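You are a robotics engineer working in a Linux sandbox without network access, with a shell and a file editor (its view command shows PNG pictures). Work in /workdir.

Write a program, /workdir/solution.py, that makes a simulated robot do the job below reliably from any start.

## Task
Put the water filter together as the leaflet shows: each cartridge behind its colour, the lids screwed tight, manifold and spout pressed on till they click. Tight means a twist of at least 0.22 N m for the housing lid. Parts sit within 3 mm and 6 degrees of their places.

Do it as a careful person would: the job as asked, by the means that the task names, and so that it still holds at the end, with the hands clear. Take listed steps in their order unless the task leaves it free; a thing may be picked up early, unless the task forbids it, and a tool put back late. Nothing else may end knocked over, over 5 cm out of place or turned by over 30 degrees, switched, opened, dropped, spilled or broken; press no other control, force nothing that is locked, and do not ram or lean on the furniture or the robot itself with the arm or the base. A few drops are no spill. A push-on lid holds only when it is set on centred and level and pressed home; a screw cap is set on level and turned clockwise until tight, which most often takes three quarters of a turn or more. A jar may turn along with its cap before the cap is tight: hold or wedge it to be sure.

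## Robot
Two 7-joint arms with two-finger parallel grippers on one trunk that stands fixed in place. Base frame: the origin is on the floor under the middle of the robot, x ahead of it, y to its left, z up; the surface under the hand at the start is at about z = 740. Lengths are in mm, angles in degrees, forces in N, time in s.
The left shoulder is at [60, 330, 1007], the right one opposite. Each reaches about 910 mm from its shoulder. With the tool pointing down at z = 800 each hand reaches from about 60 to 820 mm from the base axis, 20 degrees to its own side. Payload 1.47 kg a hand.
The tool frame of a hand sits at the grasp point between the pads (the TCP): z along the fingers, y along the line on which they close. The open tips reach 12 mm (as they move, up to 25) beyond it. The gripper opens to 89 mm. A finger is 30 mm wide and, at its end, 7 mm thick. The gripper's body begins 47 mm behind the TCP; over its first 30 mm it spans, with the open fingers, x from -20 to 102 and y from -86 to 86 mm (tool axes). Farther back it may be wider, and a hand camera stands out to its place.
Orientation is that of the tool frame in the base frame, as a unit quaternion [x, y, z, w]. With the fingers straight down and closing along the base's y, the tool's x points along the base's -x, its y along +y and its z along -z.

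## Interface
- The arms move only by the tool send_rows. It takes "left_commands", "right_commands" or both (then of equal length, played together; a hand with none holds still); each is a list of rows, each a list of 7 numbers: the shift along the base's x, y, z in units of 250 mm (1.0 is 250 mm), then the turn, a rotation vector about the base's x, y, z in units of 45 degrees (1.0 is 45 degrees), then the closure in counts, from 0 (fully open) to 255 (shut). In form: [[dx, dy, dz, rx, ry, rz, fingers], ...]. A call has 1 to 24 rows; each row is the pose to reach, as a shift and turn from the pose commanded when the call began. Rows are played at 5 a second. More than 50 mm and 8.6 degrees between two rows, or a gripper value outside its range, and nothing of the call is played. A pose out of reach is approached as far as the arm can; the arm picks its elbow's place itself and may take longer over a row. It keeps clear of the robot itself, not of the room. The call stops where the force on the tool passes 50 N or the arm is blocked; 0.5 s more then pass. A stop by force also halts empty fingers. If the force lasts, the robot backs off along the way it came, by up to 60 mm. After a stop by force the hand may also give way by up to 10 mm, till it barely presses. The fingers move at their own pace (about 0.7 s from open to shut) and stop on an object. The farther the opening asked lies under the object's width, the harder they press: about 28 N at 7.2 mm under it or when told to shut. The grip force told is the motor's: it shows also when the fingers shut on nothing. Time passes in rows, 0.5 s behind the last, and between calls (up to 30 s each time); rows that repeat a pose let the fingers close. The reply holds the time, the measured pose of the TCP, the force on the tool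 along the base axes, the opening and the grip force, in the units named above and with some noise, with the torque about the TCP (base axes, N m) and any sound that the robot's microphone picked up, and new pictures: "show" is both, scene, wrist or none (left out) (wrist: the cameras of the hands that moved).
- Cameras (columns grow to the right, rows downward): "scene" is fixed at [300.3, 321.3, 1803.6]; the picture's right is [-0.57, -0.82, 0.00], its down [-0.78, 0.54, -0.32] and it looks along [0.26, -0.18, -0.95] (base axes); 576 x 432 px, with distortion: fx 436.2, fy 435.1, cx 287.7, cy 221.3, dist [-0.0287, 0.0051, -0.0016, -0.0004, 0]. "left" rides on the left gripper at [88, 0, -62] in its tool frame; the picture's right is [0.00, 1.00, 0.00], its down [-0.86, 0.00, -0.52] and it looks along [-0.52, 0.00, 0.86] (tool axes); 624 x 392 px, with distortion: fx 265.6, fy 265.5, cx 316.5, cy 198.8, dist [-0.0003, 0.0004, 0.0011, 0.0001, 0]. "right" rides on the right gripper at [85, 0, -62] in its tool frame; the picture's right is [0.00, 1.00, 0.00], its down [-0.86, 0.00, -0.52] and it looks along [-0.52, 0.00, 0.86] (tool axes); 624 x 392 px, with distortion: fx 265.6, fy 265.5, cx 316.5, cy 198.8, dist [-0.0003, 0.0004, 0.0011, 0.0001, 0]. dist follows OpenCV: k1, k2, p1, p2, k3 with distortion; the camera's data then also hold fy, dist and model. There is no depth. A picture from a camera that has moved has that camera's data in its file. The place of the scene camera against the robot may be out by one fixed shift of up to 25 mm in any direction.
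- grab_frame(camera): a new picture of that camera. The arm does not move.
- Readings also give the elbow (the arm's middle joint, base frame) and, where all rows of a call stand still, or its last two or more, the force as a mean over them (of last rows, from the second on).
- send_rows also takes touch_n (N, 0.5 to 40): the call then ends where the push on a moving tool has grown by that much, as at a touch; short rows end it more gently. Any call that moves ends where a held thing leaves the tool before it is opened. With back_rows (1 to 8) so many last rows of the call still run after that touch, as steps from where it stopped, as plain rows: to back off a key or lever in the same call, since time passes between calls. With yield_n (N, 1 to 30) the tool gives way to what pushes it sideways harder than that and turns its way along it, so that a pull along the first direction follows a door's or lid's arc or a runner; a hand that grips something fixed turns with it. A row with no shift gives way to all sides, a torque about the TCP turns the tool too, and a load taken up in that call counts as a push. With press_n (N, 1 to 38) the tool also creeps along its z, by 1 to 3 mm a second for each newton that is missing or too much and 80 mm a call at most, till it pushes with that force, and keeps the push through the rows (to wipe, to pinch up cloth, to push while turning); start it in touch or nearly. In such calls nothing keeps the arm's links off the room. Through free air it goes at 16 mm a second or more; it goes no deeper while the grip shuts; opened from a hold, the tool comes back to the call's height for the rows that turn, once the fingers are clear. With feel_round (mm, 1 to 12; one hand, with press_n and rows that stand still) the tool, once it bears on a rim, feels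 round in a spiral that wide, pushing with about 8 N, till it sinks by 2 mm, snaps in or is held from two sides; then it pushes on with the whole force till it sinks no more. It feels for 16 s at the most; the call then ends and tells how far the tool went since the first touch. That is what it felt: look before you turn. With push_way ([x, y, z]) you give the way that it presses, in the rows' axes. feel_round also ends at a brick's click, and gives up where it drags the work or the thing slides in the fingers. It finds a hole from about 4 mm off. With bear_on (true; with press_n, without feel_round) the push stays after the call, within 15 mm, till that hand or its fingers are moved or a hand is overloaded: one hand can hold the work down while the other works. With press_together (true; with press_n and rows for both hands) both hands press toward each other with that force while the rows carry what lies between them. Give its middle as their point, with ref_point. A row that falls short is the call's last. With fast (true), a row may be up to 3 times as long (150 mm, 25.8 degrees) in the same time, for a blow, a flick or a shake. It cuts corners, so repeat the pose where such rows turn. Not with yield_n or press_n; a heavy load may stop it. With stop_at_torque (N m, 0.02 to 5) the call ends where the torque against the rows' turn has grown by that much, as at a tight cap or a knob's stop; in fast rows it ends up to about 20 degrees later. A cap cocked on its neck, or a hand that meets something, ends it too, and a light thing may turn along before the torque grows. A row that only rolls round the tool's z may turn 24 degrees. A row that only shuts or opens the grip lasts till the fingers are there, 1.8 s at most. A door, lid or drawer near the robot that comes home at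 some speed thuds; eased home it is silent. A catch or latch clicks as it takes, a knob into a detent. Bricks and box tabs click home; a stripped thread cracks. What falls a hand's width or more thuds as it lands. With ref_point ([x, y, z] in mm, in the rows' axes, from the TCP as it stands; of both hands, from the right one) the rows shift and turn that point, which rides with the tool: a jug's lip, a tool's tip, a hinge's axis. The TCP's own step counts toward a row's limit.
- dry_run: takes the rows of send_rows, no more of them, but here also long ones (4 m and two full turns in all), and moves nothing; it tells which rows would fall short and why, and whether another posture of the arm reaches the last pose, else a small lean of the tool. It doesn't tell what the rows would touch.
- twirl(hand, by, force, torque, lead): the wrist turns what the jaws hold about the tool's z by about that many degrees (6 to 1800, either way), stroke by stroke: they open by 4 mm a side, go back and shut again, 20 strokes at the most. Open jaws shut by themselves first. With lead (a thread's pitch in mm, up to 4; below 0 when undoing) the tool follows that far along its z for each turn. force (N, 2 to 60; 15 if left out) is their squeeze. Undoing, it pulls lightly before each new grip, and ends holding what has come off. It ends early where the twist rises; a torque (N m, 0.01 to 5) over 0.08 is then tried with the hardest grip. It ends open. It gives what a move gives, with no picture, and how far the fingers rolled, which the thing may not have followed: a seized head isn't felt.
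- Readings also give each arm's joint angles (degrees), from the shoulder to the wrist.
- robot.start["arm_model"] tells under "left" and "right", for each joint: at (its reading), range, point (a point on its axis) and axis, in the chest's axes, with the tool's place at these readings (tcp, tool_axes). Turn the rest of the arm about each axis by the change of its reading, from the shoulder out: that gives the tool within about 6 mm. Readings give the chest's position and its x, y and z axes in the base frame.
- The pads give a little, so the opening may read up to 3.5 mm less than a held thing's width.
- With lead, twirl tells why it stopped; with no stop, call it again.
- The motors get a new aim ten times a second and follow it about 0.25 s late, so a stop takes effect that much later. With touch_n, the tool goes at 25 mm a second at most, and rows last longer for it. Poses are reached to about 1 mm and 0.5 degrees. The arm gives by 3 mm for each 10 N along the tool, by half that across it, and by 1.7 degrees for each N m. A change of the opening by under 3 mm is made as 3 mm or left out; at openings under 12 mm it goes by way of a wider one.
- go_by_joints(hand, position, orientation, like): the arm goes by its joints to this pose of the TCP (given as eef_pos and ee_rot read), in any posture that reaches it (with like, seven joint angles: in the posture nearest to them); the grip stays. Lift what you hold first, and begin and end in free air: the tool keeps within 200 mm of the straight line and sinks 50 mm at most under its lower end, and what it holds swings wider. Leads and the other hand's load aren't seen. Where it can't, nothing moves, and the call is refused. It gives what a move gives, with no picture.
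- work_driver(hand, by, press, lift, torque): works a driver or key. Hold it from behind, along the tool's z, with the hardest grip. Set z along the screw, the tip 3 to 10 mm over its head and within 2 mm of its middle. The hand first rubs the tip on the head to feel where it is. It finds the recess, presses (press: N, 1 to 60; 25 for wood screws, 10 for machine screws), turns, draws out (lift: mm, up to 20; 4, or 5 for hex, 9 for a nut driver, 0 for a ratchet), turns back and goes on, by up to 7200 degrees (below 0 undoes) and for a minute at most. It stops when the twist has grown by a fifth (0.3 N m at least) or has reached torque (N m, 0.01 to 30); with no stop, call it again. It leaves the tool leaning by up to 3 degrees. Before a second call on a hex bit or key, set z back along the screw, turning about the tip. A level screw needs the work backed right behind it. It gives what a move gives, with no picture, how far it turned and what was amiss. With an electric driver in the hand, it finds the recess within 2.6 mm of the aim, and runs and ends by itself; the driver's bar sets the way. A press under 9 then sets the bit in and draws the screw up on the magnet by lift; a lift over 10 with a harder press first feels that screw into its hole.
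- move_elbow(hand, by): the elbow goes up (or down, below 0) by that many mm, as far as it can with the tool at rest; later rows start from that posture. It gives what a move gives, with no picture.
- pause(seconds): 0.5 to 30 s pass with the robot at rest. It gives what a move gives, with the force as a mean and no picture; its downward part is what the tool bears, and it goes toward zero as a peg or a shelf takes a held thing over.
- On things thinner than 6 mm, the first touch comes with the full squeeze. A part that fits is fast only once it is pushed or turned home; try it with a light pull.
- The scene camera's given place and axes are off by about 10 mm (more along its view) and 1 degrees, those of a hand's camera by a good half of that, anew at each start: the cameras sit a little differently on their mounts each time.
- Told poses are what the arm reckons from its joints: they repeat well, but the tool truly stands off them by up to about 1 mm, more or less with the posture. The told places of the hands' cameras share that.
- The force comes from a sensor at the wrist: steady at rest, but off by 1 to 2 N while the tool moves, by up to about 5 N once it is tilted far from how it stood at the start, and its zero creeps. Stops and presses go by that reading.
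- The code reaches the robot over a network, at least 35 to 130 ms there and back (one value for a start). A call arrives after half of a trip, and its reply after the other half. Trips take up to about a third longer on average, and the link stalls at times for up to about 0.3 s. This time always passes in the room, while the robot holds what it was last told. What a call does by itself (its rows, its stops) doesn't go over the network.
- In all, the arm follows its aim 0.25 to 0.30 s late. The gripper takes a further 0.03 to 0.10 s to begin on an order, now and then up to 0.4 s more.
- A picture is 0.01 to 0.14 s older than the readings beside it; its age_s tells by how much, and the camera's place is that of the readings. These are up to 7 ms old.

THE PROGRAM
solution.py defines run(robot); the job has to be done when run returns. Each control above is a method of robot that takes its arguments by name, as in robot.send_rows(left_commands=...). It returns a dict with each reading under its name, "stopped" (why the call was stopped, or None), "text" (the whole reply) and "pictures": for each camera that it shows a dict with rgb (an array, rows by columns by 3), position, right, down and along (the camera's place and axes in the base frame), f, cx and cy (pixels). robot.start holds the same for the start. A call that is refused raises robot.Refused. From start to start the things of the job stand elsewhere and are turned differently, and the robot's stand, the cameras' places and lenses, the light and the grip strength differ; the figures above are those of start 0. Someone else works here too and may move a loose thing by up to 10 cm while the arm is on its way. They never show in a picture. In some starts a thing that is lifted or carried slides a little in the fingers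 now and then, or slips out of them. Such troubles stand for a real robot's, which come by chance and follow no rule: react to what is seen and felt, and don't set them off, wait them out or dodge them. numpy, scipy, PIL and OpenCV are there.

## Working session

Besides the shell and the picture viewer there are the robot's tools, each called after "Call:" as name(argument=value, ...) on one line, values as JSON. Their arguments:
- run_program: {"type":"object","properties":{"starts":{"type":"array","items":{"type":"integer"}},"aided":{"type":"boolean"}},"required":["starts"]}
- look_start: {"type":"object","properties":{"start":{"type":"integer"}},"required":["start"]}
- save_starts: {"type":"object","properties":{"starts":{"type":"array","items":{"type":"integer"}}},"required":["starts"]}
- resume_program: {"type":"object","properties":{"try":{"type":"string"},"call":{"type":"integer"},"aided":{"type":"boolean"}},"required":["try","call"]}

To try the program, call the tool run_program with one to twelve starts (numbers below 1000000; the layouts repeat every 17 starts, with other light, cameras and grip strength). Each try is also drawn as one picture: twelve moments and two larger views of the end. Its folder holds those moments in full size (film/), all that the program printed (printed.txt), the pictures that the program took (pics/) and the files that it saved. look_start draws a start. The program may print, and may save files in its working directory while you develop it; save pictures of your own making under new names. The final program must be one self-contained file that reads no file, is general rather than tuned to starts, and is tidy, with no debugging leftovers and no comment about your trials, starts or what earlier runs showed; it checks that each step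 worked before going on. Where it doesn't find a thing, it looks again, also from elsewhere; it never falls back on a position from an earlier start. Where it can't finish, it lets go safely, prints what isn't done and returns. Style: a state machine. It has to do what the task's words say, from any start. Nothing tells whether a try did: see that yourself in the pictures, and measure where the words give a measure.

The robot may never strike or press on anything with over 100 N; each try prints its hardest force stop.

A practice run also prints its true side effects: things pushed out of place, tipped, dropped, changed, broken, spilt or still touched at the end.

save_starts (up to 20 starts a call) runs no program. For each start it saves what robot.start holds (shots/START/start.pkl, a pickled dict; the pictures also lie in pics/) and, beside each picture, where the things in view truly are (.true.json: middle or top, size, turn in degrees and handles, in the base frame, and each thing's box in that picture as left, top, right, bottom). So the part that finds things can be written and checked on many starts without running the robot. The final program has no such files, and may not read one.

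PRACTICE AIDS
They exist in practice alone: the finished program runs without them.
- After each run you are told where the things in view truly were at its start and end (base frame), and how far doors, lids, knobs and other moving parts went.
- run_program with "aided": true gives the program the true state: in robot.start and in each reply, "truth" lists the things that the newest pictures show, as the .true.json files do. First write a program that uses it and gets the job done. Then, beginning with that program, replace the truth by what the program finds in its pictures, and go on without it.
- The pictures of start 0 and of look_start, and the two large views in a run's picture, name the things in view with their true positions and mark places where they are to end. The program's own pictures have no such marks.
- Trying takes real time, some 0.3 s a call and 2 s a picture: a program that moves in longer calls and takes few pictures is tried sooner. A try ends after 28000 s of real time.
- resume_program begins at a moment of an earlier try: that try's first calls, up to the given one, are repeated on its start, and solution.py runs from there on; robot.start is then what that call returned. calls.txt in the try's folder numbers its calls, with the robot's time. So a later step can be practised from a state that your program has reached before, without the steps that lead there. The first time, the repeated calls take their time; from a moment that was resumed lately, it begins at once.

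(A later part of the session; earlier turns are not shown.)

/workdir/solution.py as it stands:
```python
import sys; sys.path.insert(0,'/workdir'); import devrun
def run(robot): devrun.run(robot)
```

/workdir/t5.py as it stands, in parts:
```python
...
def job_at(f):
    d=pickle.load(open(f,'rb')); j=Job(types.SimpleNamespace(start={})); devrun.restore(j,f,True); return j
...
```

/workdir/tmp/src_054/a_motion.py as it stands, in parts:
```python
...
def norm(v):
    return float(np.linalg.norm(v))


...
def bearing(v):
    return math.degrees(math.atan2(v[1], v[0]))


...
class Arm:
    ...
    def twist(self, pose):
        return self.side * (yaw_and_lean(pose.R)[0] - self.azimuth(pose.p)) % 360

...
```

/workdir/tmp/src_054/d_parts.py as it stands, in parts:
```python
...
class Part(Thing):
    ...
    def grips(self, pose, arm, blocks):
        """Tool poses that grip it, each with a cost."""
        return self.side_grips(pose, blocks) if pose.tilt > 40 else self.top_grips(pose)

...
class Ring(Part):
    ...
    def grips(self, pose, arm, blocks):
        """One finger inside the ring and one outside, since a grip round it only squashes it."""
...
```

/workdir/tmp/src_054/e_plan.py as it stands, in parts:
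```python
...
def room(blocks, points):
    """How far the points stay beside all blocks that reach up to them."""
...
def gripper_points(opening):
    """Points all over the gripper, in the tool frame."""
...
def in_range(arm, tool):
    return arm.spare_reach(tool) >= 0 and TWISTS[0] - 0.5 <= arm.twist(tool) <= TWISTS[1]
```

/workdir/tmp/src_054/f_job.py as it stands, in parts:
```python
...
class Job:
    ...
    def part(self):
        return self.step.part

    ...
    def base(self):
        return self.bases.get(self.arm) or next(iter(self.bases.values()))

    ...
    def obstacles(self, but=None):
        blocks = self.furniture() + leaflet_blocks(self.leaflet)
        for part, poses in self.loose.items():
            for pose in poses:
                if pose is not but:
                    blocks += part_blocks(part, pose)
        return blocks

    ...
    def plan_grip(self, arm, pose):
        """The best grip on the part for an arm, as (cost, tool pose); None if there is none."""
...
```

```bash
cd /workdir && cat src/d_parts.py
```

```text
from src.c_base import *  # dev


# ---------------------------------------------------------------------------------------------
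# The loose things
# ---------------------------------------------------------------------------------------------

TRAY_FLOOR, TRAY_RIM = TABLE + 6, TABLE + 16
MOST_LEAN = 56


def spots(*outlines):
    return np.vstack(outlines)[:, :3]


def resting(tip, height, axis=Y):
    """A way to rest: tipped about a level axis, with the origin at a height."""
    return Pose(Z * height, turn(axis * tip))


def end_for_end(length):
    return Pose(), Pose(Z * length, turn(X * 180))


def side_gaps(blocks, points):
    """The level distance of each point from each block."""
    x, y, yaw, half_length, half_width, radius, _ = np.transpose(blocks)
    dx, dy = points[:, :1] - x, points[:, 1:2] - y
    c, s = np.cos(np.radians(yaw)), np.sin(np.radians(yaw))
    return np.hypot(np.maximum(np.abs(dx * c + dy * s) - half_length, 0),
                    np.maximum(np.abs(dy * c - dx * s) - half_width, 0)) - radius


def ground(blocks, points, margin=0.0):
    """The height of whatever lies under each point."""
    return np.where(side_gaps(blocks, points) <= margin, np.array(blocks)[:, 6], TABLE).max(1)


def agreement(views, colour, points):
    """For each row of points, how far those of them that are in sight show a colour."""
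    if colour.startswith('not '):
        return 1 - agreement(views, colour[4:], points)
    sight, shown = 0, 0
    for view in views:
        at = view.project(points)
        clear = view.sample(view.clear, at)
        sight, shown = sight + clear.sum(1), shown + (clear * view.sample(view.maps[colour], at)).sum(1)
    return shown / np.maximum(sight, 0.6 * points.shape[1])


def right_way_up(pose, views, colour, height, mirrored, least_rise):
    """Whether a colour shows at a height on a thing's axis rather than at the like point of its other end."""
    votes = 0
    for view, (z, way) in itertools.product(views, ((height, 1), (mirrored, -1))):
        at = view.project(pose @ [Z * z])
        if way * unit(pose.inverse() @ view.camera.p - Z * z)[2] > least_rise and view.sample(view.clear, at)[0] > 0.5:
            votes += way * (view.sample(view.maps[colour], at)[0] - 0.4)
    return votes >= 0


class Thing:
    """What a thing looks like.

    rests: the ways in which it may lie. probes: the colours that points of it show, the first
    point being its anchor. spread: how far a fit may move it from where a search put it.
    twins: the poses, in its own frame, in which its outline is much the same.
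    """
    grid_step, yaw_step = 3.0, 30
    signal = 'vivid'
    spread = (4, 4, 4, 0, 0, 0)
    reaches = (5, 3, 2, 1.5)
    good_fit = 0.5
    most_guesses, most_alike = 8, 12
    centre = np.zeros(3)
    twins = (Pose(),)

    def gap(self, a, b):
        return norm(a @ self.centre - b @ self.centre)

    def differ(self, a, b):
        return norm((a.p - b.p)[:2]) > 15

    def search(self, views, area):
        """Poses in an area at which the colours fit this thing, the likeliest first."""
        grid = area(self.grid_step)
        (key, anchor), *probes = self.probes
        hits = []
        for rest in self.rests:
            rest = rest + (rest @ anchor[0]) * [-1, -1, 0]
            first = agreement(views, key, grid[:, None] + rest @ anchor)
            for yaw in range(0, 360, self.yaw_step):
                pose = Pose(R=turn(Z * yaw)) @ rest
                places, score = grid[first > 0.45], first[first > 0.45] ** 0.3
                for colour, points in probes:
                    if len(places):
                        score = score * agreement(views, colour, places[:, None] + pose @ points)
                        places, score = places[score > 0.35], score[score > 0.35]
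                hits += [(score[k], pose + places[k]) for k in np.argsort(-score)[:100]]
        best, crowd = [], collections.Counter()
        for _, pose in sorted(hits, key=lambda hit: -hit[0]):
            cell = tuple((pose @ self.centre)[:2] // 60)
            if crowd[cell] < self.most_alike and all(self.differ(pose, other) for other in best):
                best.append(pose)
                crowd[cell] += 1
            if len(best) == self.most_guesses:
                break
        return best

    def refine(self, pose, views, spread=None):
        return refine(pose, spread or self.spread, self.outline, views, reaches=self.reaches, signal=self.signal)

    def is_genuine(self, pose, views):
        return all(agreement(views, colour, (pose @ points)[None])[0] > 0.5 for colour, points in self.probes)

    def locate(self, views, guesses):
        """The guesses that are borne out, fitted, the best first."""
        fits = sorted((self.refine(pose, views) for pose in guesses), key=lambda fitted: -fitted[1])
        found = []
        for pose in [pose @ twin for pose, quality in fits if quality > self.good_fit for twin in self.twins]:
            if all(self.gap(pose, other) > 30 for other in found) and self.is_genuine(pose, views):
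                found.append(pose)
        return found


class Tray(Thing):
    rests = (resting(0, TABLE),)
    grid_step, yaw_step = 7.0, 4
    signal = 'tealness'
    spread = (5, 5, 0, 0, 0, 2)
    good_fit = 0.4

    def __init__(self):
        def square(half):
            edge = spots(line([-105, half, 10], [105, half, 10], 6))
            return np.vstack([edge @ turn(Z * angle) for angle in range(0, 360, 90)])
        self.probes = (('teal', [(-40, -40, 6)]), ('teal', square(124)), ('not teal', square(147)),
                       *(('not teal', side) for side in np.split(square(175), 4)))

    def outline(self, eye):
        parts = []
        for angle in range(0, 360, 90):
            out, along = heading(angle), heading(angle + 90)
            middle = out * 133.5 if eye @ out > 135 else out * 135.2 + Z * 15.5
            parts.append(line(middle - 120 * along, middle + 120 * along, 16))
        return np.vstack(parts)


class Leaflet(Thing):
    """Its origin is on the line of its foot, from where it leans back along y."""
    rests = (resting(0, TABLE),)
    yaw_step = 1
    spread = (4, 4, 0, 0, 0, 1)
    good_fit = 0.35
    foot = line(-170 * X, 170 * X, 40)
    probes = (('white', [(0, 2, 6)]), ('white', foot[:, :3] + (0, 2, 6)), ('not white', foot[:, :3] - 8 * Y))

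    def outline(self, eye):
        return self.foot

    @staticmethod
    def centred(pose, views):
        """Slides a pose along the foot till the white of the paper stops at both its ends."""
        shifts = np.arange(-120, 121, 2)[:, None, None] * X
        score = 0
        for view, side, gap in itertools.product(views, (1, -1), (3, 7, 11)):
            end = spots(line([210 * side, 4, 10], [210 * side, 29, 80])) + shifts
            inner, outer = (view.project(pose @ (end + way * gap * side * X)) for way in (-1, 1))
            step = view.sample(view.maps['white'], inner) - view.sample(view.maps['white'], outer)
            score += (step * view.sample(view.clear, inner) * view.sample(view.clear, outer)).sum(1)
        return pose @ Pose(shifts[score.argmax(), 0])


class Fallen(Thing):
    """How a part looks when it lies on its side or leans on something."""
    grid_step, yaw_step = 5.0, 12
    spread = (5, 5, 5, 6, 6, 6)
    reaches = (10, 6, 4, 2, 1.5)
    most_guesses = 150

    def __init__(self, part, attitudes, probes, **traits):
        self.outline, self.signal, self.centre, self.probes = part.fallen_outline, part.signal, part.centre, probes
        vars(self).update(traits)
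        self.rests = [Pose(Z * (TABLE + rise - (part.skin @ R.T)[:, 2].min()), R)
                      for R in attitudes for rise in (0, 10, 30)]

    def differ(self, a, b):
        return np.abs(a.p - b.p).max() > 12 or a.R[:, 2] @ b.R[:, 2] < 0.92


class Part(Thing):
    """A part of the filter: how it is gripped and where it belongs.

    bulk: balls (x, y, z, radius) that fill it. width: its width in the fingers, which come at it
    opened to `gape` and reach down to `tips_at`. lift: how far it is raised straight up. slack:
    how it may shift in the fingers. seat: its height above the table when it is set on, which it
    comes to from `entry`; home: its height when it is fast. mark: a probe that shows there.
    """
    spins = range(0, 360, 15)
    leans = (0, 8, -8, 16, -16, 24, -24, 32, -32)
    round, looks = True, 1
    waists, topples, lowest_grip = (), 30, -math.inf
    drop = 2.1
    lookout = (0, 0, 0)
    slack = (1.5, 1, 1, 0, 0, 0)

    def skin(self):
        """Points all over it."""
        ways = np.vstack([np.eye(3), -np.eye(3), box_corners([-1] * 3, [1] * 3) / math.sqrt(3)])
        return (self.bulk[:, None, :3] + self.bulk[:, None, 3:] * ways).reshape(-1, 3)

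    @property
    def centre(self):
        return self.bulk[:, :3].mean(0)

    @property
    def height(self):
        return self.skin[:, 2].max()

    def aspect(self, pose):
        """What it looks like in a pose."""
        return self.fallen if pose.tilt > 5 else self

    def grips(self, pose, arm, blocks):
        """Tool poses that grip it, each with a cost."""
        return self.side_grips(pose, blocks) if pose.tilt > 40 else self.top_grips(pose)

    def side_grips(self, pose, blocks):
        """Grips across the waist of a part that lies, leaning as far toward its top as need be to stand it up."""
        axis = pose.R[:, 2]
        tips = gripper_pieces(self.gape)[0] * [[[1, 1, 1]], [[1, -1, 1]]]
        for waist, lean, side in itertools.product(self.waists, range(-MOST_LEAN, MOST_LEAN + 1, 8), (1, -1)):
            cost = 0.5 * abs(lean) + abs(waist - self.waists[0])
            waist = pose @ (Z * waist)
            across = side * unit(np.cross(Z, axis))
            up = turn(across * lean) @ Z
            tool = Pose(waist + up * (tip_length(self.width) - 8), np.c_[np.cross(up, across), across, -up])
            points = tool @ tips.reshape(-1, 3)
            rise = max(0, np.max(ground(blocks, points, 2) + 1.5 - points[:, 2]))
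            if points[:, 2].min() + rise < waist[2] - 5:
                yield tool + Z * rise, cost + 0.6 * norm(swing(up, axis)) + rise

    def top_grips(self, pose):
        pad = tip_length(self.width) - 8
        for spin, lean in itertools.product(self.spins, self.leans):
            R = turn(Z * spin) @ turn(Y * lean) @ DOWN
            angle = math.radians(abs(lean))
            middle = Z * (self.tips_at + 8 * math.cos(angle) + 15 * math.sin(angle))
            yield pose @ Pose(middle - pad * R[:, 2], R), abs(lean)

    def is_gripped(self, opening):
        return abs(opening - self.width) < 3.5

    def landings(self, home):
        """Poses in which it may be found once it has been set on."""
        return [home, home + Z * (self.seat - self.home)]

    def held_outline(self, eye):
        return self.outline(eye)

    def seated_outline(self, eye):
        return self.outline(eye)

    def fallen_outline(self, eye):
        return self.outline(eye)


class Cartridge(Part):
    rests = (resting(0, TABLE + 3),)
    bulk = np.array([(0, 0, z, 18.5) for z in (18.5, 40, 60, 81.5)])
    good_fit = 0.7
    width, gape, tips_at, lift = 36.4, 50, 70, 120
    waists, topples, lowest_grip = (84, 55, 30, 12), 12, 75
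    entry, seat, home, drop = NECK_TOP, 45.0, 30.0, 10

    def __init__(self, colour):
        self.name, self.colour = f'{colour} cartridge', colour
        self.probes = (('hole', [(0, 0, 100)]), ('white', spots(circle(Z * 100, 12, 8))), (colour, self.side(0)))
        self.mark = self.probes[0]
        self.fallen = Fallen(self, [turn(Y * tip) for tip in range(20, 131, 10)],
                             ((colour, [(-18, 0, 50)]), (colour, self.side(180)),
                              ('not ' + colour, [(0, y, z) for y in (-30, 30) for z in (20, 50, 80)]),
                              ('white', [(-18, 0, 4), (-18, 0, 96)])),
                             is_genuine=self.is_genuine, good_fit=0.62, twins=end_for_end(100))

    @staticmethod
    def side(facing):
        return spots(*(circle(Z * z, 18, 3, facing, 45) for z in (30, 52, 75)))

    def is_genuine(self, pose, views):
        """Tells the colours apart by the body beside its own cap, and the top from the foot by its hole."""
        shades = []
        for view in views:
            facing = bearing(pose.inverse() @ view.camera.p)
            cap, body = (view.project(pose @ points) for points in
                         (spots(circle(Z * 96, 18, 5, facing, 40)), self.side(facing)))
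            if view.sample(view.clear, cap).min() > 0.5 and view.sample(view.clear, body).mean() > 0.6:
                shades.append(np.median(view.sample(view.rgb, body), 0) / np.median(view.sample(view.rgb, cap), 0))
        if not shades or not right_way_up(pose, views, 'hole', 100, 0, 0.18):
            return False
        red, green, blue = np.median(shades, 0)
        return self.colour == ('orange' if red > 1.5 * blue else 'white' if green > 0.73 else 'black')

    def seated_outline(self, eye):
        return np.vstack([circle(Z * 100, 18, 24, bearing(eye) + 180, 105), circle(Z * 100.7, 4.7, 12)])

    def outline(self, eye):
        return np.vstack([self.seated_outline(eye), flanks(Z * 10, 17.85, 75, eye)])

    def held_outline(self, eye):
        facing = bearing(eye)
        return np.vstack([circle(Z * 100.7, 4.7, 12), circle(Z * 100, 18, 10, facing + 180, 50),
                          circle(Z * 92.2, 18, 10, facing, 50), circle(Z * 8, 17.5, 14, facing, 50),
                          flanks(Z * 12, 17.85, 65, eye, 12)])

    def fallen_outline(self, eye):
        hole = [circle(Z * 100.7, 4.7, 12)] if eye[2] > 130 else []
        return np.vstack([cylinder(17.9, 100, eye), *hole, *(circle(Z * z, 18, 6, bearing(eye), 50) for z in (8, 92.2))])


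class Ring(Part):
    name = 'sealing ring'
    radius = 26.1
    rests = (resting(0, TABLE + 2.5), resting(0, TRAY_FLOOR + 2.5), resting(-10, TABLE + 13),
             resting(-22, TABLE + 13), resting(-22, TABLE + 18), resting(-32, TABLE + 15))
    wall = spots(circle([0, 0, 0], radius, 24))
    probes = (('red', [(radius, 0, 0)]), ('red', wall[::2]))
    mark = probes[1]
    yaw_step = 15
    section = box_corners([-2.2, -2.2], [2.2, 2.2])
    signal = 'redness'
    spread = (4, 4, 4, 8, 8, 0)
    good_fit = 0.6
    bulk = np.c_[wall, np.full(len(wall), 2.5)]
    width, gape, lift, looks = 8.6, 21, 30, 2
    slack = (1, 1, 0.7, 8, 8, 2)
    entry, seat, home = 132.5, 132.5, FLANGE_TOP + 1.5

    def __init__(self):
        self.fallen = Fallen(self, [turn(Y * -tip) for tip in range(0, 91, 15)], self.probes)

    def aspect(self, pose):
        return self

    def outline(self, eye, count=32, spread=180.0):
        """Both borders of its wall, whose section is square."""
        wall = circle([0, 0, 0], self.radius, count, bearing(eye), spread)
        points, along = wall[:, :3], wall[:, 3:]
        corners = self.section[:, :1] * points[:, None] / self.radius + self.section[:, 1:] * Z
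        right = np.cross(along, eye - points)
        corner = corners[np.arange(count), np.einsum('ijk,ik->ij', corners, right).argmax(1)]
        return np.vstack([np.c_[points + corner, along], np.c_[points - corner, -along]])

    def seated_outline(self, eye):
        return self.outline(eye, 20, 95)

    def grips(self, pose, arm, blocks):
        """One finger inside the ring and one outside, since a grip round it only squashes it."""
        normal, half = pose.R[:, 2], self.gape / 2
        inward = heading(arm.azimuth(pose.p) + 180)
        ups = [normal] + [unit(Z + inward * slope) for slope in (0.07, 0.15, 0.3, 0.45)]
        ups += [unit(normal + Z), Z] if pose.tilt > 5 else []
        sole = list(itertools.product(np.linspace(-15, 15, 7), np.linspace(-half - 7, half + 7, 9), [0]))
        wall = pose @ spots(circle([0, 0, 0], self.radius, 120))
        for spin, up, aside in itertools.product(self.spins, ups, (0, 5, -5, 9, -9)):
            across = unit(np.cross(up, pose.R @ heading(spin + 90)))
            R = np.c_[np.cross(up, across), across, -up]
            tips = Pose(pose @ (24 * heading(spin)) + aside * R[:, 0] - 4.5 * up, R)
            points = tips @ sole
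            tips += up * max(0, np.max(ground(blocks, points, 2) - points[:, 2]) / up[2])
            x, y, _ = np.abs(tips.inverse() @ wall).T
            cover = np.clip(2.2 + (wall - tips.p) @ up, 0, 4.4) / 4.4
            gripped = cover[(x < 15) & (y < half)].sum() / 23
            trodden = cover[(x < 18.5) & (y > half - 3.2) & (y < half + 10.5)].sum()
            twisted = abs(math.degrees(math.asin(across @ normal)))
            if gripped > 0.3 and trodden < 0.2 and twisted < 22:
                cost = 40 * (1 - gripped) + twisted + norm(swing(up, normal))
                for half_turn in (0, 180):
                    yield tips @ Pose(Z * -tip_length(self.gape), turn(Z * half_turn)), cost

    def is_gripped(self, opening):
        return 2.5 < opening < 12

    def landings(self, home):
        hanging = [Pose(home.p + Z * 10, turn(21 * heading(angle))) for angle in range(0, 360, 45)]
        return [home, home + Z * 17, *hanging]


class Lid(Part):
    name = 'lid'
    rests = (resting(0, TRAY_FLOOR),)
    probes = (('white', [(0, 0, 49)]), ('blue', spots(circle(Z * 38, 21, 10, 0, 110))),
              ('blue', spots(circle(Z * 8, 27, 5, 0, 50))))
    mark = probes[1]
    good_fit = 0.62
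    bulk = np.array([(0, 0, 26, 28)])
    width, gape, tips_at, lift = 56.1, 72, 8, 62
    waists, topples = (23,), 47
    entry, seat, home = NECK_TOP, 107.8, 100.0

    def __init__(self):
        shell = spots(circle(Z * 6, 23, 6), circle(Z * 32, 23, 6))
        self.fallen = Fallen(self, [turn(Y * tip) for tip in range(15, 166, 15)],
                             (('blue', [(0, 0, 19)]), ('blue', shell)), most_alike=60, twins=end_for_end(38),
                             is_genuine=lambda pose, views: right_way_up(pose, views, 'white', 48, -10, -0.2))

    def fallen_outline(self, eye):
        nipple = [flanks(Z * 43, 5, 8, eye, 4)] if eye[2] > 0 else []
        return np.vstack([cylinder(28, 38, eye), *nipple])

    def outline(self, eye):
        facing = bearing(eye)
        return np.vstack([circle([0, 0, 0], 28.1, 14, facing, 60), circle(Z * 38, 27.5, 32),
                          flanks(Z * 5, 28, 27, eye, 4), flanks(Z * 43, 5, 6, eye, 3),
                          circle(Z * 39.5, 5, 5, facing, 60), circle(Z * 53, 4.3, 5, facing + 180, 60)])


class Manifold(Part):
    name = 'manifold'
    rests = (resting(0, TRAY_FLOOR),)
    probes = (('bluish', [(-14, 0, 28)]), ('bluish', [(-66.5, 0, 28)]), ('bluish', [(38.5, 0, 28)]),
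              ('white', [(x, y, 28) for x in (-100, -46, 6, 60, 80) for y in (-6, 0, 6)]),
              ('hole', [(115, 0, 41.5)]))
    mark = probes[3]
    yaw_step = 2
    spread = (4, 4, 4, 0, 0, 2)
    bulk = np.array([(x, 0, 16, 14) for x in range(-115, 116, 23)] + [(115, 0, 31, 11)])
    spins, round = (0, 180), False
    width, gape, tips_at, lift = 24.1, 35, 5, 65
    lookout = (-45, -95, 0)
    entry, seat, home = 153.0, 143.0, 141.0
    drop = 3

    def __init__(self):
        attitudes = [turn(Y * tip) @ turn(X * roll) for tip in range(-12, 13, 6) for roll in (-20, 0, 20)]
        self.fallen = Fallen(self, attitudes, self.probes, yaw_step=3)

    def outline(self, eye):
        parts = [circle([115, 0, 41.5], 6.3, 12)]
        for side in (1, -1):
            z = 13 if side * eye[1] > 12 else 28
            parts.append(line([-110, 11.85 * side, z], [100, 11.85 * side, z], 14))
            for x in (-57.8, -5.25, 47.3):
                parts += [line([x - 28, 1.72 * side, 28], [x - 15, 1.72 * side, 28], 3),
                          line([x - 10, 4.7 * side, 28], [x - 4, 1.9 * side, 28], 3),
                          line([x - 11.9, 3 * side, 28], [x - 11.9, 4 * side, 28], 2),
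                          line([x - 30, 0.2 * side, 28], [x - 30, 0.6 * side, 28], 2)]
        return np.vstack(parts)


def spout_tube():
    """The middle line of the spout's tube, which bends toward its own x."""
    def bend(x, z, radius, facing):
        return circle([x, z, 0], radius, 5, facing, 45)[:, [0, 2, 1, 3, 5, 4]]
    return np.vstack([line([0, 0, 54], [0, 0, 70], 5), bend(20, 72, 20, 135),
                      line([23, 0, 92], [53, 0, 92], 7), bend(56, 78, 14, 45),
                      line([70, 0, 76], [70, 0, 69], 3)])


class Spout(Part):
    name = 'spout'
    tube = spout_tube()
    holder = Pose([29, 90, 6], turn(Z * 180))
    probes = (('metal', tube[13:14, :3]), ('metal', tube[9:18:2, :3]))
    mark = probes[1]
    spread = (2, 2, 0.3, 1, 1, 3)
    good_fit = 0.33
    bulk = np.vstack([np.c_[tube[::2, :3], np.full(len(tube[::2]), 5.5)], [(0, 0, 9, 9), (0, 0, 35, 10)]])
    spins, leans, round, looks = (0,), (0, 8, -8, 16, -16), False, 2
    lookout = (0, 0, 20)
    width, gape, tips_at, lift = 9.9, 32, 46, 42
    waists, topples = (30, 60), 0
    entry, seat, home = 183.0, 170.0, 169.0
    drop = 9

    def __init__(self):
        attitudes = [turn(X * (side + tip)) @ turn(Z * roll)
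                     for side in (90, -90) for tip in (-16, 0, 16) for roll in (-32, -16, 0, 16, 32)]
        self.fallen = Fallen(self, attitudes, (('metal', [(0, 0, 42)]), ('metal', [(0, 0, z) for z in range(8, 80, 14)]),
                                               ('metal', self.tube[7::2, :3]),
                                               ('not metal', [(35, 0, 65), (30, 0, 30), (50, 0, 45), (-22, 0, 60)])))

    def is_gripped(self, opening):
        return 6.5 < opening < 21

    def outline(self, eye):
        aside = np.cross(self.tube[:, 3:], eye - self.tube[:, :3])
        aside = np.c_[4.3 * aside / np.linalg.norm(aside, axis=1, keepdims=True), 0 * aside]
        return np.vstack([self.tube + aside, self.tube - aside, circle(Z * 45, 8.5, 16)])

    def fallen_outline(self, eye):
        ends = [circle(Z * z, 8.2, 4, bearing(eye), 70) for z in (13, 45)]
        return np.vstack([self.outline(eye)[:-16], *ends, flanks(Z * 16, 8.2, 26, eye, 8),
                          flanks(Z * 2, 5, 8, eye, 3), circle(Z * 0, 5, 3, bearing(eye), 50)])
```

```bash
cd /workdir && cat devrun.py t5.py dev.py stub.sh; sed -n '/^#37[0-9]/,/^#405/p' runs/054_start34/log.txt | head -80
```

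```text
# dev wrapper: logs states, saves views with truth
import sys, pickle, time
sys.path.insert(0, '/workdir')
import src.f_job as J, src.b_vision as V
from src.f_job import *
np.set_printoptions(suppress=True, linewidth=200, precision=1)
LOG = open('log.txt', 'w')
def log(*a): print(*a, file=LOG, flush=True)
class Spy:
    def __init__(s, robot): s.r = robot; s.start = robot.start; s.Refused = robot.Refused; s.n = 0; s.truth = None; s.t = 0; s.quiet = 0; s.verbose = False; s.f = 0
    def __getattr__(s, name):
        f = getattr(s.r, name)
        def g(**kw):
            r = f(**kw); s.n += 1; s.t = r.get('time', s.t)
            if r.get('pictures'): s.truth = r.get('truth')
            if r.get('heard'): log(f'   #{s.n} heard', r['heard'], s.f)
            s.f = (r.get('left_ft_force'), r.get('right_ft_force'))
            if s.verbose and name == 'send_rows':
                h = 'left' if 'left_commands' in kw else 'right'; log('      ', s.n, r[h + '_eef_pos'], r[h + '_ft_force'], r[h + '_opening'], (r['stopped'] or '')[:50])
            if 'feel_round' in kw: log('   felt', {k: v for k, v in r.items() if not k.startswith(('left', 'right', 'chest', 'pict', 'text', 'truth'))})
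            if r['stopped'] and 'touch_n' not in kw: log(f'   #{s.n} {name} stopped:', r['stopped'][:110], r.get('fingers rolled', ''))
            for h in ('left', 'right'):
                j = r.get(h + '_joint angles')
                if j is not None and abs(j[2]) > 70 and s.n > s.quiet: s.quiet = s.n + 30; log(f'   #{s.n} posture', h, j)
            if 'out of reach' in r['text'] and name != 'move_elbow': log(f'   #{s.n} short', r['text'][max(0, r['text'].find('out of reach') - 80):][:200].replace('\n', ' '))
            return r
        return g
def tru(job, p, dz=0):
    T = job.left.robot.truth
    key = {'white cartridge': 'sediment', 'black cartridge': 'carbon', 'orange cartridge': 'mineral', 'lid': 'housing lid'}.get(job.part.name, job.part.name)
    T = [t for t in T or [] if key in t['name']]
    if not T: return ''
    c = p @ {'Cartridge': [0, 0, 50], 'Ring': [0, 0, 0], 'Lid': [0, 0, 26.5], 'Manifold': [0, 0, 21], 'Spout': [33, 0, 49.3]}[type(job.part).__name__]
    t = min(T, key=lambda t: norm(c - t['centre']))
    return f"err {c - t['centre']} tilt {p.tilt:.1f}/{t['tilt']}"
def save(job, n):
    arms = {a.name: (a.camera, a.white, a.width) for a in (job.left, job.right)}
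    pickle.dump(dict(arms=arms, arm=job.arm.name, parked=[a.name for a in job.parked], bases={a.name: b for a, b in job.bases.items()}, trays={a.name: b for a, b in job.trays.items()},
        loose={p.name: v for p, v in job.loose.items()}, held=job.held, chosen=job.chosen, done=[s.done for s in job.steps], step=job.steps.index(job.step) if job.step in job.steps else 0, stepid=str(job.step), leaflet=job.leaflet, dones={str(s): s.done for s in job.steps}, now=job.now,
        readings={k: v for k, v in job.left.readings.items() if k.startswith(('left_', 'right_'))}), open(f'j{n:04d}_{job.now}.pk', 'wb'))
def restore(job, f, readings=False):
    d = pickle.load(open(f, 'rb')); A = {'left': job.left, 'right': job.right}
    for n, (c, w, wd) in d['arms'].items(): A[n].camera, A[n].white, A[n].width = c, w, wd
    job.arm = A[d['arm']]; job.parked = {A[n] for n in d['parked']}; job.bases = {A[n]: b for n, b in d['bases'].items()}; job.trays = {A[n]: b for n, b in d['trays'].items()}
    for p in job.loose: job.loose[p] = d['loose'][p.name]
    job.held, job.chosen = d['held'], d['chosen']
    for s, x in zip(job.steps, d['done']): s.done = x
    job.step = job.steps[d['step']] if d['step'] < len(job.steps) else job.steps[0]; job.leaflet = d.get('leaflet') or (job.bases and job.base @ Pose(195 * Y))
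    if 'dones' in d:
        for s in job.steps: s.done = d['dones'].get(str(s), False)
        job.step = ([s for s in job.steps if str(s) == d['stepid']] + [job.step])[0]
    if readings: job.left.readings.update(d['readings'])
    return d['now']
def run(robot, resume=None, state=None, skip=(), stop=None, most=0, verbose=('drag', 'feel_in'), drop=(), goon=False):
    spy = Spy(robot); job = Job(spy); k = [0]
    rng = np.random.default_rng(int(1000 * abs(robot.start['left_eef_pos'][0]) + sum(p['rgb'].sum() for p in robot.start.get('pictures', {}).values())) % 2 ** 31)
    if drop == 'mix': skip, drop = [((3,4,5,6,7,8,9,10),(0,1,2)), ((3,4,5,6,7,8,9,10),(0,1,2)), ((0,1,2,3,4,5,9,10),(6,7,8)), ((0,1,2,3,4,5),(10,)), ((0,1,2,3,4,5),(10,))][int(rng.integers(5))]
    todrop = [job.steps[i] for i in drop]; follow = Arm.follow
    def dropping(arm, way, **kw):
        if job.now == 'align' and job.held and job.step in todrop and len(way) > 4:
            todrop.remove(job.step); n = int(rng.integers(2, len(way) - 1)); a = max(0, n - 4)
            if a: follow(arm, way[:a + 1])
            st = way[a]; leg = way[a + 1:n + 2]; c = int((FULLY_OPEN - job.part.gape - 8) / 0.347)
            rows = [[*map(float, (q.p - st.p) / 250), *map(float, turn_vector(q.R @ st.R.T) / 45), 255 if i < len(leg) - 2 else c] for i, q in enumerate(leg)]
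            arm.command('send_rows', **{arm.name + '_commands': rows + rows[-1:] * 2}); log('   DROPPED at', arm.pose.p, n, len(way))
            arm.set_width(0); return False
        return follow(arm, way, **kw)
    Arm.follow = dropping
    def look(arm):
        pic = arm.stay(show='wrist')['pictures'][arm.name]; v = View(pic, arm); k[0] += 1
        d = dict(pic); d.update(tcp=arm.pose.p, quat=arm.read('ee_rot'), arm=arm.name, opening=arm.opening, truth=spy.truth, camera=arm.camera, white=arm.white, held=job.held, part=job.part.name, state=job.now, base=job.bases.get(arm), x=job.step.x)
        pickle.dump(d, open(f'v{spy.n:04d}_{job.now}_{job.part.name.split()[0]}.pkl', 'wb')); return v
    J.look = look; J.print = lambda *a: log('   >', *a)
    for name in ('survey', 'find', 'sweep', 'pick', 'align', 'put_down', 'set_on', 'screw', 'press', 'check', 'recover', 'finish', 'level_ring', 'seek', 'drag', 'feel_in', 'regrip', 'lift_off'):
        if not hasattr(job, name): continue
        def wrap_(f, name=name):
            def g():
                job.now = name; spy.verbose = name in verbose; save(job, spy.n); log(f'#{spy.n} {spy.t:.0f}s {name} [{job.step}]')
                try: nxt = f()
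                except Trouble as e: log('   TROUBLE', e, job.arm.name, job.arm.pose.p, job.arm.opening); raise
                a = job.arm
                if name == 'survey': log('  ', {p.name: [q.p.round().tolist() for q in v] for p, v in job.loose.items()}, [t.p for t in job.trays.values()])
                if name == 'find' and job.chosen: log('  ', a.name, job.chosen.p, tru(job, job.chosen))
                if name == 'pick' and job.held: log('   tool', job.shunned[-1].p, 'lean', yaw_and_lean(job.shunned[-1].R)[1], 'twist', round(a.twist(job.shunned[-1])), 'opening', a.opening, 'held', job.held.p)
                if name in ('set_on', 'feel_in') and job.held: log('   foot', a.pose @ job.held.p - job.step.place(job.base, job.part.seat).p)
                if name == 'seek': log('   loose', [(q.p.round().tolist(), round(q.tilt), tru(job, q)) for q in job.loose[job.part]])
                if name == 'check': log('   q', round(job.quality, 2), 'off', job.chosen.p - job.step.place(job.base, job.part.home).p, tru(job, job.chosen), 'high', round(bearing(-job.chosen.R[:, 2]) - job.grip_side) % 360)
                if name == 'align' and job.held: job.grip_side = bearing(a.pose.p - a.pose @ job.held.p)
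                if most and spy.n > most: return job.finish
                if stop and stop(job): return job.finish
                return nxt
            return g
        setattr(job, name, wrap_(getattr(job, name)))
    mh = job.measure_hold
    def measure_hold(view):
        h0 = job.held; r = mh(view); h = job.held
        log('   hold', h.p, 'd', h.p - h0.p, turn_vector(h.R @ h0.R.T), 'before', tru(job, view.tool @ h0), 'after', tru(job, view.tool @ h), round(r,2)); return r
    job.measure_hold = measure_hold
    job.steps = [s for i, s in enumerate(job.steps) if i not in skip]
    job.now = ''; job.grip_side = 0
    if robot.start.get('time', 0) > 1:
        import glob
        def dist(f):
            r = pickle.load(open(f, 'rb'))['readings']
            return sum(norm(np.subtract(r[k], robot.start[k])) for k in ('left_eef_pos', 'right_eef_pos', 'left_joint angles', 'right_joint angles') if k in robot.start)
        resume = min(sorted(glob.glob(f'/workdir/runs/{resume}*/j*.pk')), key=dist); log('resume', resume, dist(resume))
        now = restore(job, resume); first = [getattr(job, state or now)]; sv = job.survey; job.survey = lambda: (first.pop() if first else sv)()
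    job.run()
    while goon and any(not s.done for s in job.steps):
        log('   GAVE UP', job.step); job.steps.remove(job.step); job.lost_at = None; job.survey = job.next_step
        job.step = Step(job.part, job.step.x); job.run()
from dev import *
import devrun, types
def job_at(f):
    d=pickle.load(open(f,'rb')); j=Job(types.SimpleNamespace(start={})); devrun.restore(j,f,True); return j
if __name__=='__main__':
  ims=[]
  for r,pat in (('033_start10','j01[6-9]*_pick'),('033_start13','j02*_pick'),('033_start2','j01[5-6]*_pick')):
    f=sorted(glob.glob(f'runs/{r}/{pat}.pk'))[-1]; j=job_at(f)
    for p in j.loose[j.ring]:
        print(r,p.p.round(),round(p.tilt),'high',round(bearing(-p.R[:,2])),'in tray',(j.trays[j.left].inverse()@p.p).round(),[ (lambda g:g and round(g[0]))(j.plan_grip(a,p)) for a in (j.left,j.right)])
    n=int(f.split('/j')[1][:4]); v=lv([g for g in sorted(glob.glob(f'runs/{r}/v*find_sealing.pkl')) if int(g.split('/v')[1][:4])<=n][-2]); ims.append(np.ascontiguousarray(v.raw[::-1,::-1,::-1]))
  sheet(ims,3)
import pickle, glob, os, time
from src.f_job import *
DATA = {8: 'runs/019_start8', **{s: f'runs/020_start{s}' for s in (1, 3, 6, 9, 11, 12, 14)}}
def load(f, arm):
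    d = pickle.load(open(f, 'rb'))
    arm.readings.update({arm.name + '_eef_pos': d['tcp'], arm.name + '_ee_rot': d['quat'], arm.name + '_opening': d.get('opening', 88.7)})
    v = View(d, arm); v.truth = d.get('truth'); v.raw = d['rgb']; v.name = f; return v
def true(v, name): return [t for t in v.truth if name in t['name']]
def draw(v, pts, sc=3, pad=15, box=None, col=(0, 255, 255), cam=False):
    uv = v.pixels(pts[:, :3]) if cam else v.project(pts[:, :3])
    lo = np.clip(uv.min(0) - pad, 0, [600, 370]).astype(int); hi = np.clip(uv.max(0) + pad, lo + 10, [624, 392]).astype(int)
    if box: lo, hi = np.array(box[:2]), np.array(box[2:])
    im = cv2.resize(np.clip(v.raw[lo[1]:hi[1], lo[0]:hi[0], ::-1] * 1.3, 0, 255).astype(np.uint8), None, fx=sc, fy=sc, interpolation=cv2.INTER_CUBIC)
    for u in uv: cv2.circle(im, tuple(int(k) for k in ((u - lo + .5) * sc - .5)), 1, col, -1)
    return np.ascontiguousarray(im[::-1, ::-1])
def sheet(ims, cols, out='tmp/a.png'):
    H = max(i.shape[0] for i in ims); W = max(i.shape[1] for i in ims)
    ims = [cv2.copyMakeBorder(i, 0, H - i.shape[0], 0, W - i.shape[1], 0) for i in ims]
    while len(ims) % cols: ims.append(np.zeros_like(ims[0]))
    cv2.imwrite(out, np.vstack([np.hstack(ims[i:i + cols]) for i in range(0, len(ims), cols)]))
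def shown(pose, outline, v):
    return pose @ outline(pose.inverse() @ v.camera.p)[:, :3]
def rect(v, O, A, B, ar, br, sc=4, grid=10):
    a = np.arange(ar[0], ar[1], 1 / sc); b = np.arange(br[1], br[0], -1 / sc)
    P = np.array(O, float) + a[None, :, None] * np.array(A, float) + b[:, None, None] * np.array(B, float)
    uv = v.project(P).astype(np.float32)
    im = np.ascontiguousarray(np.clip(cv2.remap(v.raw, uv, None, cv2.INTER_CUBIC)[:, :, ::-1] * 1.3, 0, 255).astype(np.uint8))
    for t in range(int(np.ceil(ar[0] / grid) * grid), ar[1], grid):
        x = int((t - ar[0]) * sc); cv2.putText(im, str(t), (x - 10, 10), 0, 0.35, (0, 255, 255), 1)
        for w in range(int(np.ceil(br[0] / grid) * grid), br[1], grid):
            y = int((br[1] - w) * sc); cv2.drawMarker(im, (x, y), (0, 0, 255), cv2.MARKER_CROSS, 3, 1); cv2.putText(im, str(w), (0, y + 4), 0, 0.35, (0, 255, 255), 1)
    return im
def setup(s, h):
    cal = pickle.load(open('tmp/cal.pk', 'rb')); arm = Arm(None, h, {}); arm.camera, base = cal[s, h][:2]
    if len(cal[s, h]) > 2: arm.white = cal[s, h][2]
    return arm, base, lambda n: load(f'{DATA[s]}/{h[0]}_{n}.pkl', arm)
def tpose(t, z): return Pose([*t['centre'][:2], z], turn(Z * t['yaw']))
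_T = {}
def true(v, name):
    d = os.path.dirname(v.name)
    if d not in _T: _T[d] = pickle.load(open(d + '/r_sp1.pkl', 'rb'))['truth'] if os.path.exists(d + '/r_sp1.pkl') else None
    return [t for t in _T[d] or v.truth if name in t['name']]
def dims(model, g0, gs, pose, spread, views, signal):
    g0 = np.array(g0, float); gs = np.array(gs, float); g = g0.copy(); sp = np.array(spread, float)
    for reach in (4, 2, 1.5):
        obs = []
        for v in views:
            pl = v.camera.inverse() @ pose; eye = pl.inverse().p; o = model(g, eye)
            p, at, ac, _ = find_edges(v, pl, o, reach, signal); obs.append((eye, [np.flatnonzero((o[:, :3] == q).all(1))[0] for q in p], at, ac))
        r = lambda y: np.concatenate([((v.project(pose.nudged(y[:6] * sp) @ model(g0 + y[6:] * gs, e)[i, :3]) - at) * ac).sum(1) for v, (e, i, at, ac) in zip(views, obs)] + [y * .2])
        sol = least_squares(r, np.zeros(6 + len(g0)), loss='cauchy', f_scale=.4); pose = pose.nudged(sol.x[:6] * sp); g = g0 + sol.x[6:] * gs
    return g, pose, np.mean(abs(sol.fun) < .7)
np.set_printoptions(suppress=True, linewidth=200)
def lv(f):
    d = pickle.load(open(f, 'rb')); arm = Arm(None, d['arm'], {}); arm.camera, arm.white = d['camera'], d['white']
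    v = load(f, arm); v.held, v.base, v.x, v.part = d['held'], d['base'], d['x'], d['part']; return v
def now(v, name): return [t for t in v.truth if name in t['name']]
#!/bin/sh
printf "import sys; sys.path.insert(0,'/workdir'); import devrun\ndef run(robot): devrun.run(robot$1)\n" > /workdir/solution.py
#376 792s set_on [lid on housing 3]
   foot [ 0.  -0.6 -0.3]
#379 796s screw [lid on housing 3]
   #380 twirl stopped: the twist at the wrist rose to the torque asked for 908.0
#382 862s check [lid on housing 3]
   q 0.61 off [ 0.2 -0.5  0.3] err [-0.9 -1.4  0.8] tilt 0.6/0 high 97
#386 871s find [manifold]
   right [ 649.4 -161.2  746. ] err [-0.6 -1.2  0. ] tilt 0.0/0
#390 878s pick [manifold]
#390 878s drag [manifold]
       391 [650.4, -171.0, 879.2] [-0.5, 0.2, 0.1] 0.0 
       392 [652.4, -176.3, 853.7] [-0.5, 0.4, 0.0] 0.0 
       393 [653.6, -180.3, 833.7] [-0.2, 0.2, 0.3] 0.0 
       394 [653.5, -179.4, 797.7] [-0.5, 0.3, 0.4] 0.0 stopped in row 20 (right hand): the force on the t
       395 [653.5, -179.4, 797.7] [-1.2, 0.2, 0.5] 0.0 stopped in row 3 (right hand): the force on the to
       396 [617.9, -214.6, 793.6] [-0.5, 0.0, 0.3] 0.0 
       397 [618.0, -214.9, 828.8] [-0.3, 0.1, 0.4] 0.0 
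#397 903s find [manifold]
   right [ 649.3 -161.4  746. ] err [-0.7 -1.4  0. ] tilt 0.0/0
#404 919s pick [manifold]
#404 919s drag [manifold]
       405 [631.6, -188.2, 881.6] [-0.4, 0.1, 0.4] 0.0 
       406 [649.6, -181.5, 842.0] [-0.8, 0.2, 0.0] 0.0 
       407 [654.1, -180.6, 833.2] [-0.2, 0.1, 0.2] 0.0 
       408 [653.6, -179.8, 797.5] [-1.0, 0.4, 0.7] 0.0 stopped in row 20 (right hand): the force on the t
       409 [654.0, -179.9, 797.5] [0.1, 0.3, 0.5] 0.0 stopped in row 3 (right hand): the force on the to
       410 [617.7, -214.8, 794.3] [-0.4, -0.2, -0.4] 0.0 
       411 [617.6, -214.8, 829.0] [-0.3, 0.3, -0.1] 0.0 
#411 941s find [manifold]
   right [ 651.8 -163.6  746. ] err [ 1.8 -3.6  0. ] tilt 0.0/0
#416 954s pick [manifold]
#416 954s drag [manifold]
       417 [631.6, -188.3, 879.5] [-0.8, -0.1, -0.2] 0.0 
       418 [646.6, -185.1, 852.5] [-0.4, -0.1, -0.1] 0.0 
       419 [656.6, -182.9, 833.9] [-0.7, 0.5, 0.3] 0.0 
       420 [657.3, -183.7, 797.5] [-0.6, -0.1, 0.1] 0.0 stopped in row 21 (right hand): the force on the t
       421 [657.7, -183.7, 797.5] [-0.9, 0.0, 0.5] 0.0 stopped in row 3 (right hand): the force on the to
       422 [614.1, -209.3, 794.2] [-0.5, 0.1, 0.1] 0.0 
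       423 [614.0, -209.4, 829.6] [0.0, 0.4, 0.2] 0.0 
#423 978s find [manifold]
   right [ 649.1 -161.8  746. ] err [-0.9 -0.8  0. ] tilt 0.0/0
#430 995s pick [manifold]
#430 995s drag [manifold]
       431 [629.8, -185.8, 879.3] [-0.8, 0.1, 0.1] 0.0 
       432 [650.6, -180.1, 840.7] [-0.6, 0.4, 0.1] 0.0 
       433 [653.3, -180.2, 833.4] [-0.3, 0.5, 0.1] 0.0 
       434 [654.2, -180.9, 797.6] [-0.3, 0.0, -0.1] 0.0 stopped in row 21 (right hand): the force on the t
       435 [653.8, -180.8, 797.5] [-0.2, 0.2, 0.7] 0.0 stopped in row 3 (right hand): the force on the to
       436 [617.9, -215.3, 793.8] [-0.4, 0.6, 0.1] 0.0 
       437 [618.1, -215.5, 828.9] [-0.4, 0.6, 0.0] 0.0 
#437 1017s find [manifold]
   right [ 649.2 -161.7  746. ] err [-0.8 -0.7  0. ] tilt 0.0/0
#444 1034s pick [manifold]
#444 1034s drag [manifold]
       445 [631.5, -189.3, 881.5] [-1.0, 0.5, 0.3] 0.0 
       446 [649.2, -182.2, 843.5] [-0.5, 0.5, 0.2] 0.0 
       447 [653.6, -180.0, 833.3] [-0.3, 0.0, 0.1] 0.0 
       448 [652.7, -180.2, 797.5] [-0.2, 0.3, 0.6] 0.0 stopped in row 21 (right hand): the force on the t
       449 [652.8, -180.3, 797.5] [-0.1, 0.4, 0.3] 0.0 stopped in row 3 (right hand): the force on the to
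       450 [617.1, -215.8, 792.7] [-0.8, 0.6, 0.3] 0.0 
       451 [617.8, -215.6, 828.0] [-0.3, 0.0, 0.0] 0.0 
#451 1056s find [manifold]
   right [ 649.4 -161.9  746. ] err [-0.6 -0.9  0. ] tilt 0.0/0
#458 1073s pick [manifold]
#458 1073s drag [manifold]
       459 [631.0, -188.8, 880.8] [-0.3, 0.5, -0.3] 0.0 
       460 [649.4, -182.2, 841.3] [-0.7, 0.7, 0.3] 0.0 
       461 [653.6, -180.0, 833.2] [-0.3, 0.1, -0.2] 0.0 
       462 [654.4, -181.1, 797.5] [-1.0, 0.3, 0.1] 0.0 stopped in row 21 (right hand): the force on the t
       463 [654.3, -181.1, 797.5] [-0.9, 0.2, 0.2] 0.0 stopped in row 3 (right hand): the force on the to
       464 [618.5, -217.0, 792.8] [-0.6, 0.5, 0.2] 0.0 
       465 [618.2, -216.0, 828.7] [-0.9, 0.5, 0.0] 0.0 
#465 1095s find [manifold]
   right [ 649.3 -161.9  746. ] err [-0.7 -0.9  0. ] tilt 0.0/0
#472 1112s pick [manifold]
#472 1112s drag [manifold]
       473 [632.5, -189.1, 879.7] [-0.4, 0.1, 0.0] 0.0 
       474 [650.3, -182.1, 840.6] [-0.5, 0.2, 0.4] 0.0 
       475 [653.5, -180.4, 832.9] [-0.3, 0.5, 0.2] 0.0 
       476 [653.1, -180.9, 797.5] [-0.5, 0.5, 0.6] 0.0 stopped in row 20 (right hand): the force on the t
```

```bash
cd /workdir && cat > t17.py <<'E'
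from t5 import *
for f in ('runs/054_start34/j0390_pick.pk','runs/054_start32/j0372_pick.pk'):
    j=job_at(f); p=j.chosen
    print(f, j.arm.name, p.p.round(), {k.name:[q.p.round().tolist() for q in v] for k,v in j.loose.items()}, j.base.p.round(), bearing(j.base.R[:,0]), j.leaflet.p.round(), [t.p.round() for t in j.trays.values()])
    j.chosen = [q for q in j.loose[j.part] if norm(q.p-p.p)<1e-6][0]; p=j.chosen
    print(j.plan_grip(j.arm,p))
    blocks=np.array(j.obstacles(but=p)); pts=gripper_points(j.part.gape)
    for tool,c in j.part.grips(p,j.arm,blocks):
        rs=[room([b],tool@pts) for b in blocks]
        print(c, in_range(j.arm,tool), round(j.arm.twist(tool)), round(room(blocks,tool@pts),1), blocks[np.argmin(rs)].round())
E
python t17.py
```

```text
runs/054_start34/j0390_pick.pk right [ 649. -161.  746.] {'white cartridge': [], 'black cartridge': [], 'orange cartridge': [], 'sealing ring': [], 'lid': [], 'manifold': [[649.0, -161.0, 746.0]], 'spout': [[723.0, -192.0, 746.0]]} [575. 154. 740.] -92.85673637996112 [802. 149. 740.] [array([ 634., -162.,  740.]), array([636., 460., 740.])]
None
0 True 107 -0.1 [ 722. -149.    0.    0.    0.    6.  844.]
8 True 106 -0.1 [ 722. -159.    0.    0.    0.    6.  844.]
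8 True 107 -0.2 [ 722. -149.    0.    0.    0.    6.  844.]
16 True 106 0.2 [ 722. -169.    0.    0.    0.    6.  844.]
16 True 107 -0.2 [ 722. -149.    0.    0.    0.    6.  844.]
24 True 106 0.7 [ 722. -190.    0.    0.    0.    6.  833.]
24 True 107 -0.2 [ 721. -139.    0.    0.    0.    6.  844.]
32 True 106 0.6 [ 722. -192.    0.    0.    0.    6.  822.]
32 True 107 -0.4 [ 721. -139.    0.    0.    0.    6.  844.]
0 True 287 -0.1 [ 722. -149.    0.    0.    0.    6.  844.]
8 True 287 -0.2 [ 722. -149.    0.    0.    0.    6.  844.]
8 True 286 -0.1 [ 722. -159.    0.    0.    0.    6.  844.]
16 True 287 -0.2 [ 722. -149.    0.    0.    0.    6.  844.]
16 True 286 0.2 [ 722. -169.    0.    0.    0.    6.  844.]
24 True 287 -0.2 [ 721. -139.    0.    0.    0.    6.  844.]
24 True 286 0.7 [ 722. -190.    0.    0.    0.    6.  833.]
32 True 287 -0.4 [ 721. -139.    0.    0.    0.    6.  844.]
32 True 286 0.6 [ 722. -192.    0.    0.    0.    6.  822.]
runs/054_start32/j0372_pick.pk left [ 600. -111.  746.] {'white cartridge': [], 'black cartridge': [], 'orange cartridge': [], 'sealing ring': [], 'lid': [], 'manifold': [[600.0, -111.0, 746.0]], 'spout': [[675.0, -140.0, 746.0]]} [560. 198. 740.] -93.55168626478398 [769. 221. 740.] [array([ 584., -111.,  740.]), array([585., 509., 740.])]
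None
0 True 309 1.4 [ 674. -106.    0.    0.    0.    6.  844.]
8 True 309 1.6 [ 674. -116.    0.    0.    0.    6.  844.]
8 True 309 1.4 [ 674. -106.    0.    0.    0.    6.  844.]
16 False 309 1.6 [ 674. -116.    0.    0.    0.    6.  844.]
16 True 309 1.4 [674. -96.   0.   0.   0.   6. 844.]
24 False 309 2.0 [ 674. -139.    0.    0.    0.    6.  822.]
24 True 309 1.3 [674. -96.   0.   0.   0.   6. 844.]
32 False 310 2.1 [ 674. -139.    0.    0.    0.    6.  822.]
32 True 308 1.2 [673. -69.   0.   0.   0.   6. 828.]
0 True 129 1.4 [ 674. -106.    0.    0.    0.    6.  844.]
8 True 129 1.4 [ 674. -106.    0.    0.    0.    6.  844.]
8 True 129 1.6 [ 674. -116.    0.    0.    0.    6.  844.]
16 True 129 1.4 [674. -96.   0.   0.   0.   6. 844.]
16 False 129 1.6 [ 674. -116.    0.    0.    0.    6.  844.]
24 True 129 1.3 [674. -96.   0.   0.   0.   6. 844.]
24 False 129 2.0 [ 674. -139.    0.    0.    0.    6.  822.]
32 True 128 1.2 [673. -69.   0.   0.   0.   6. 828.]
32 False 130 2.1 [ 674. -139.    0.    0.    0.    6.  822.]
```

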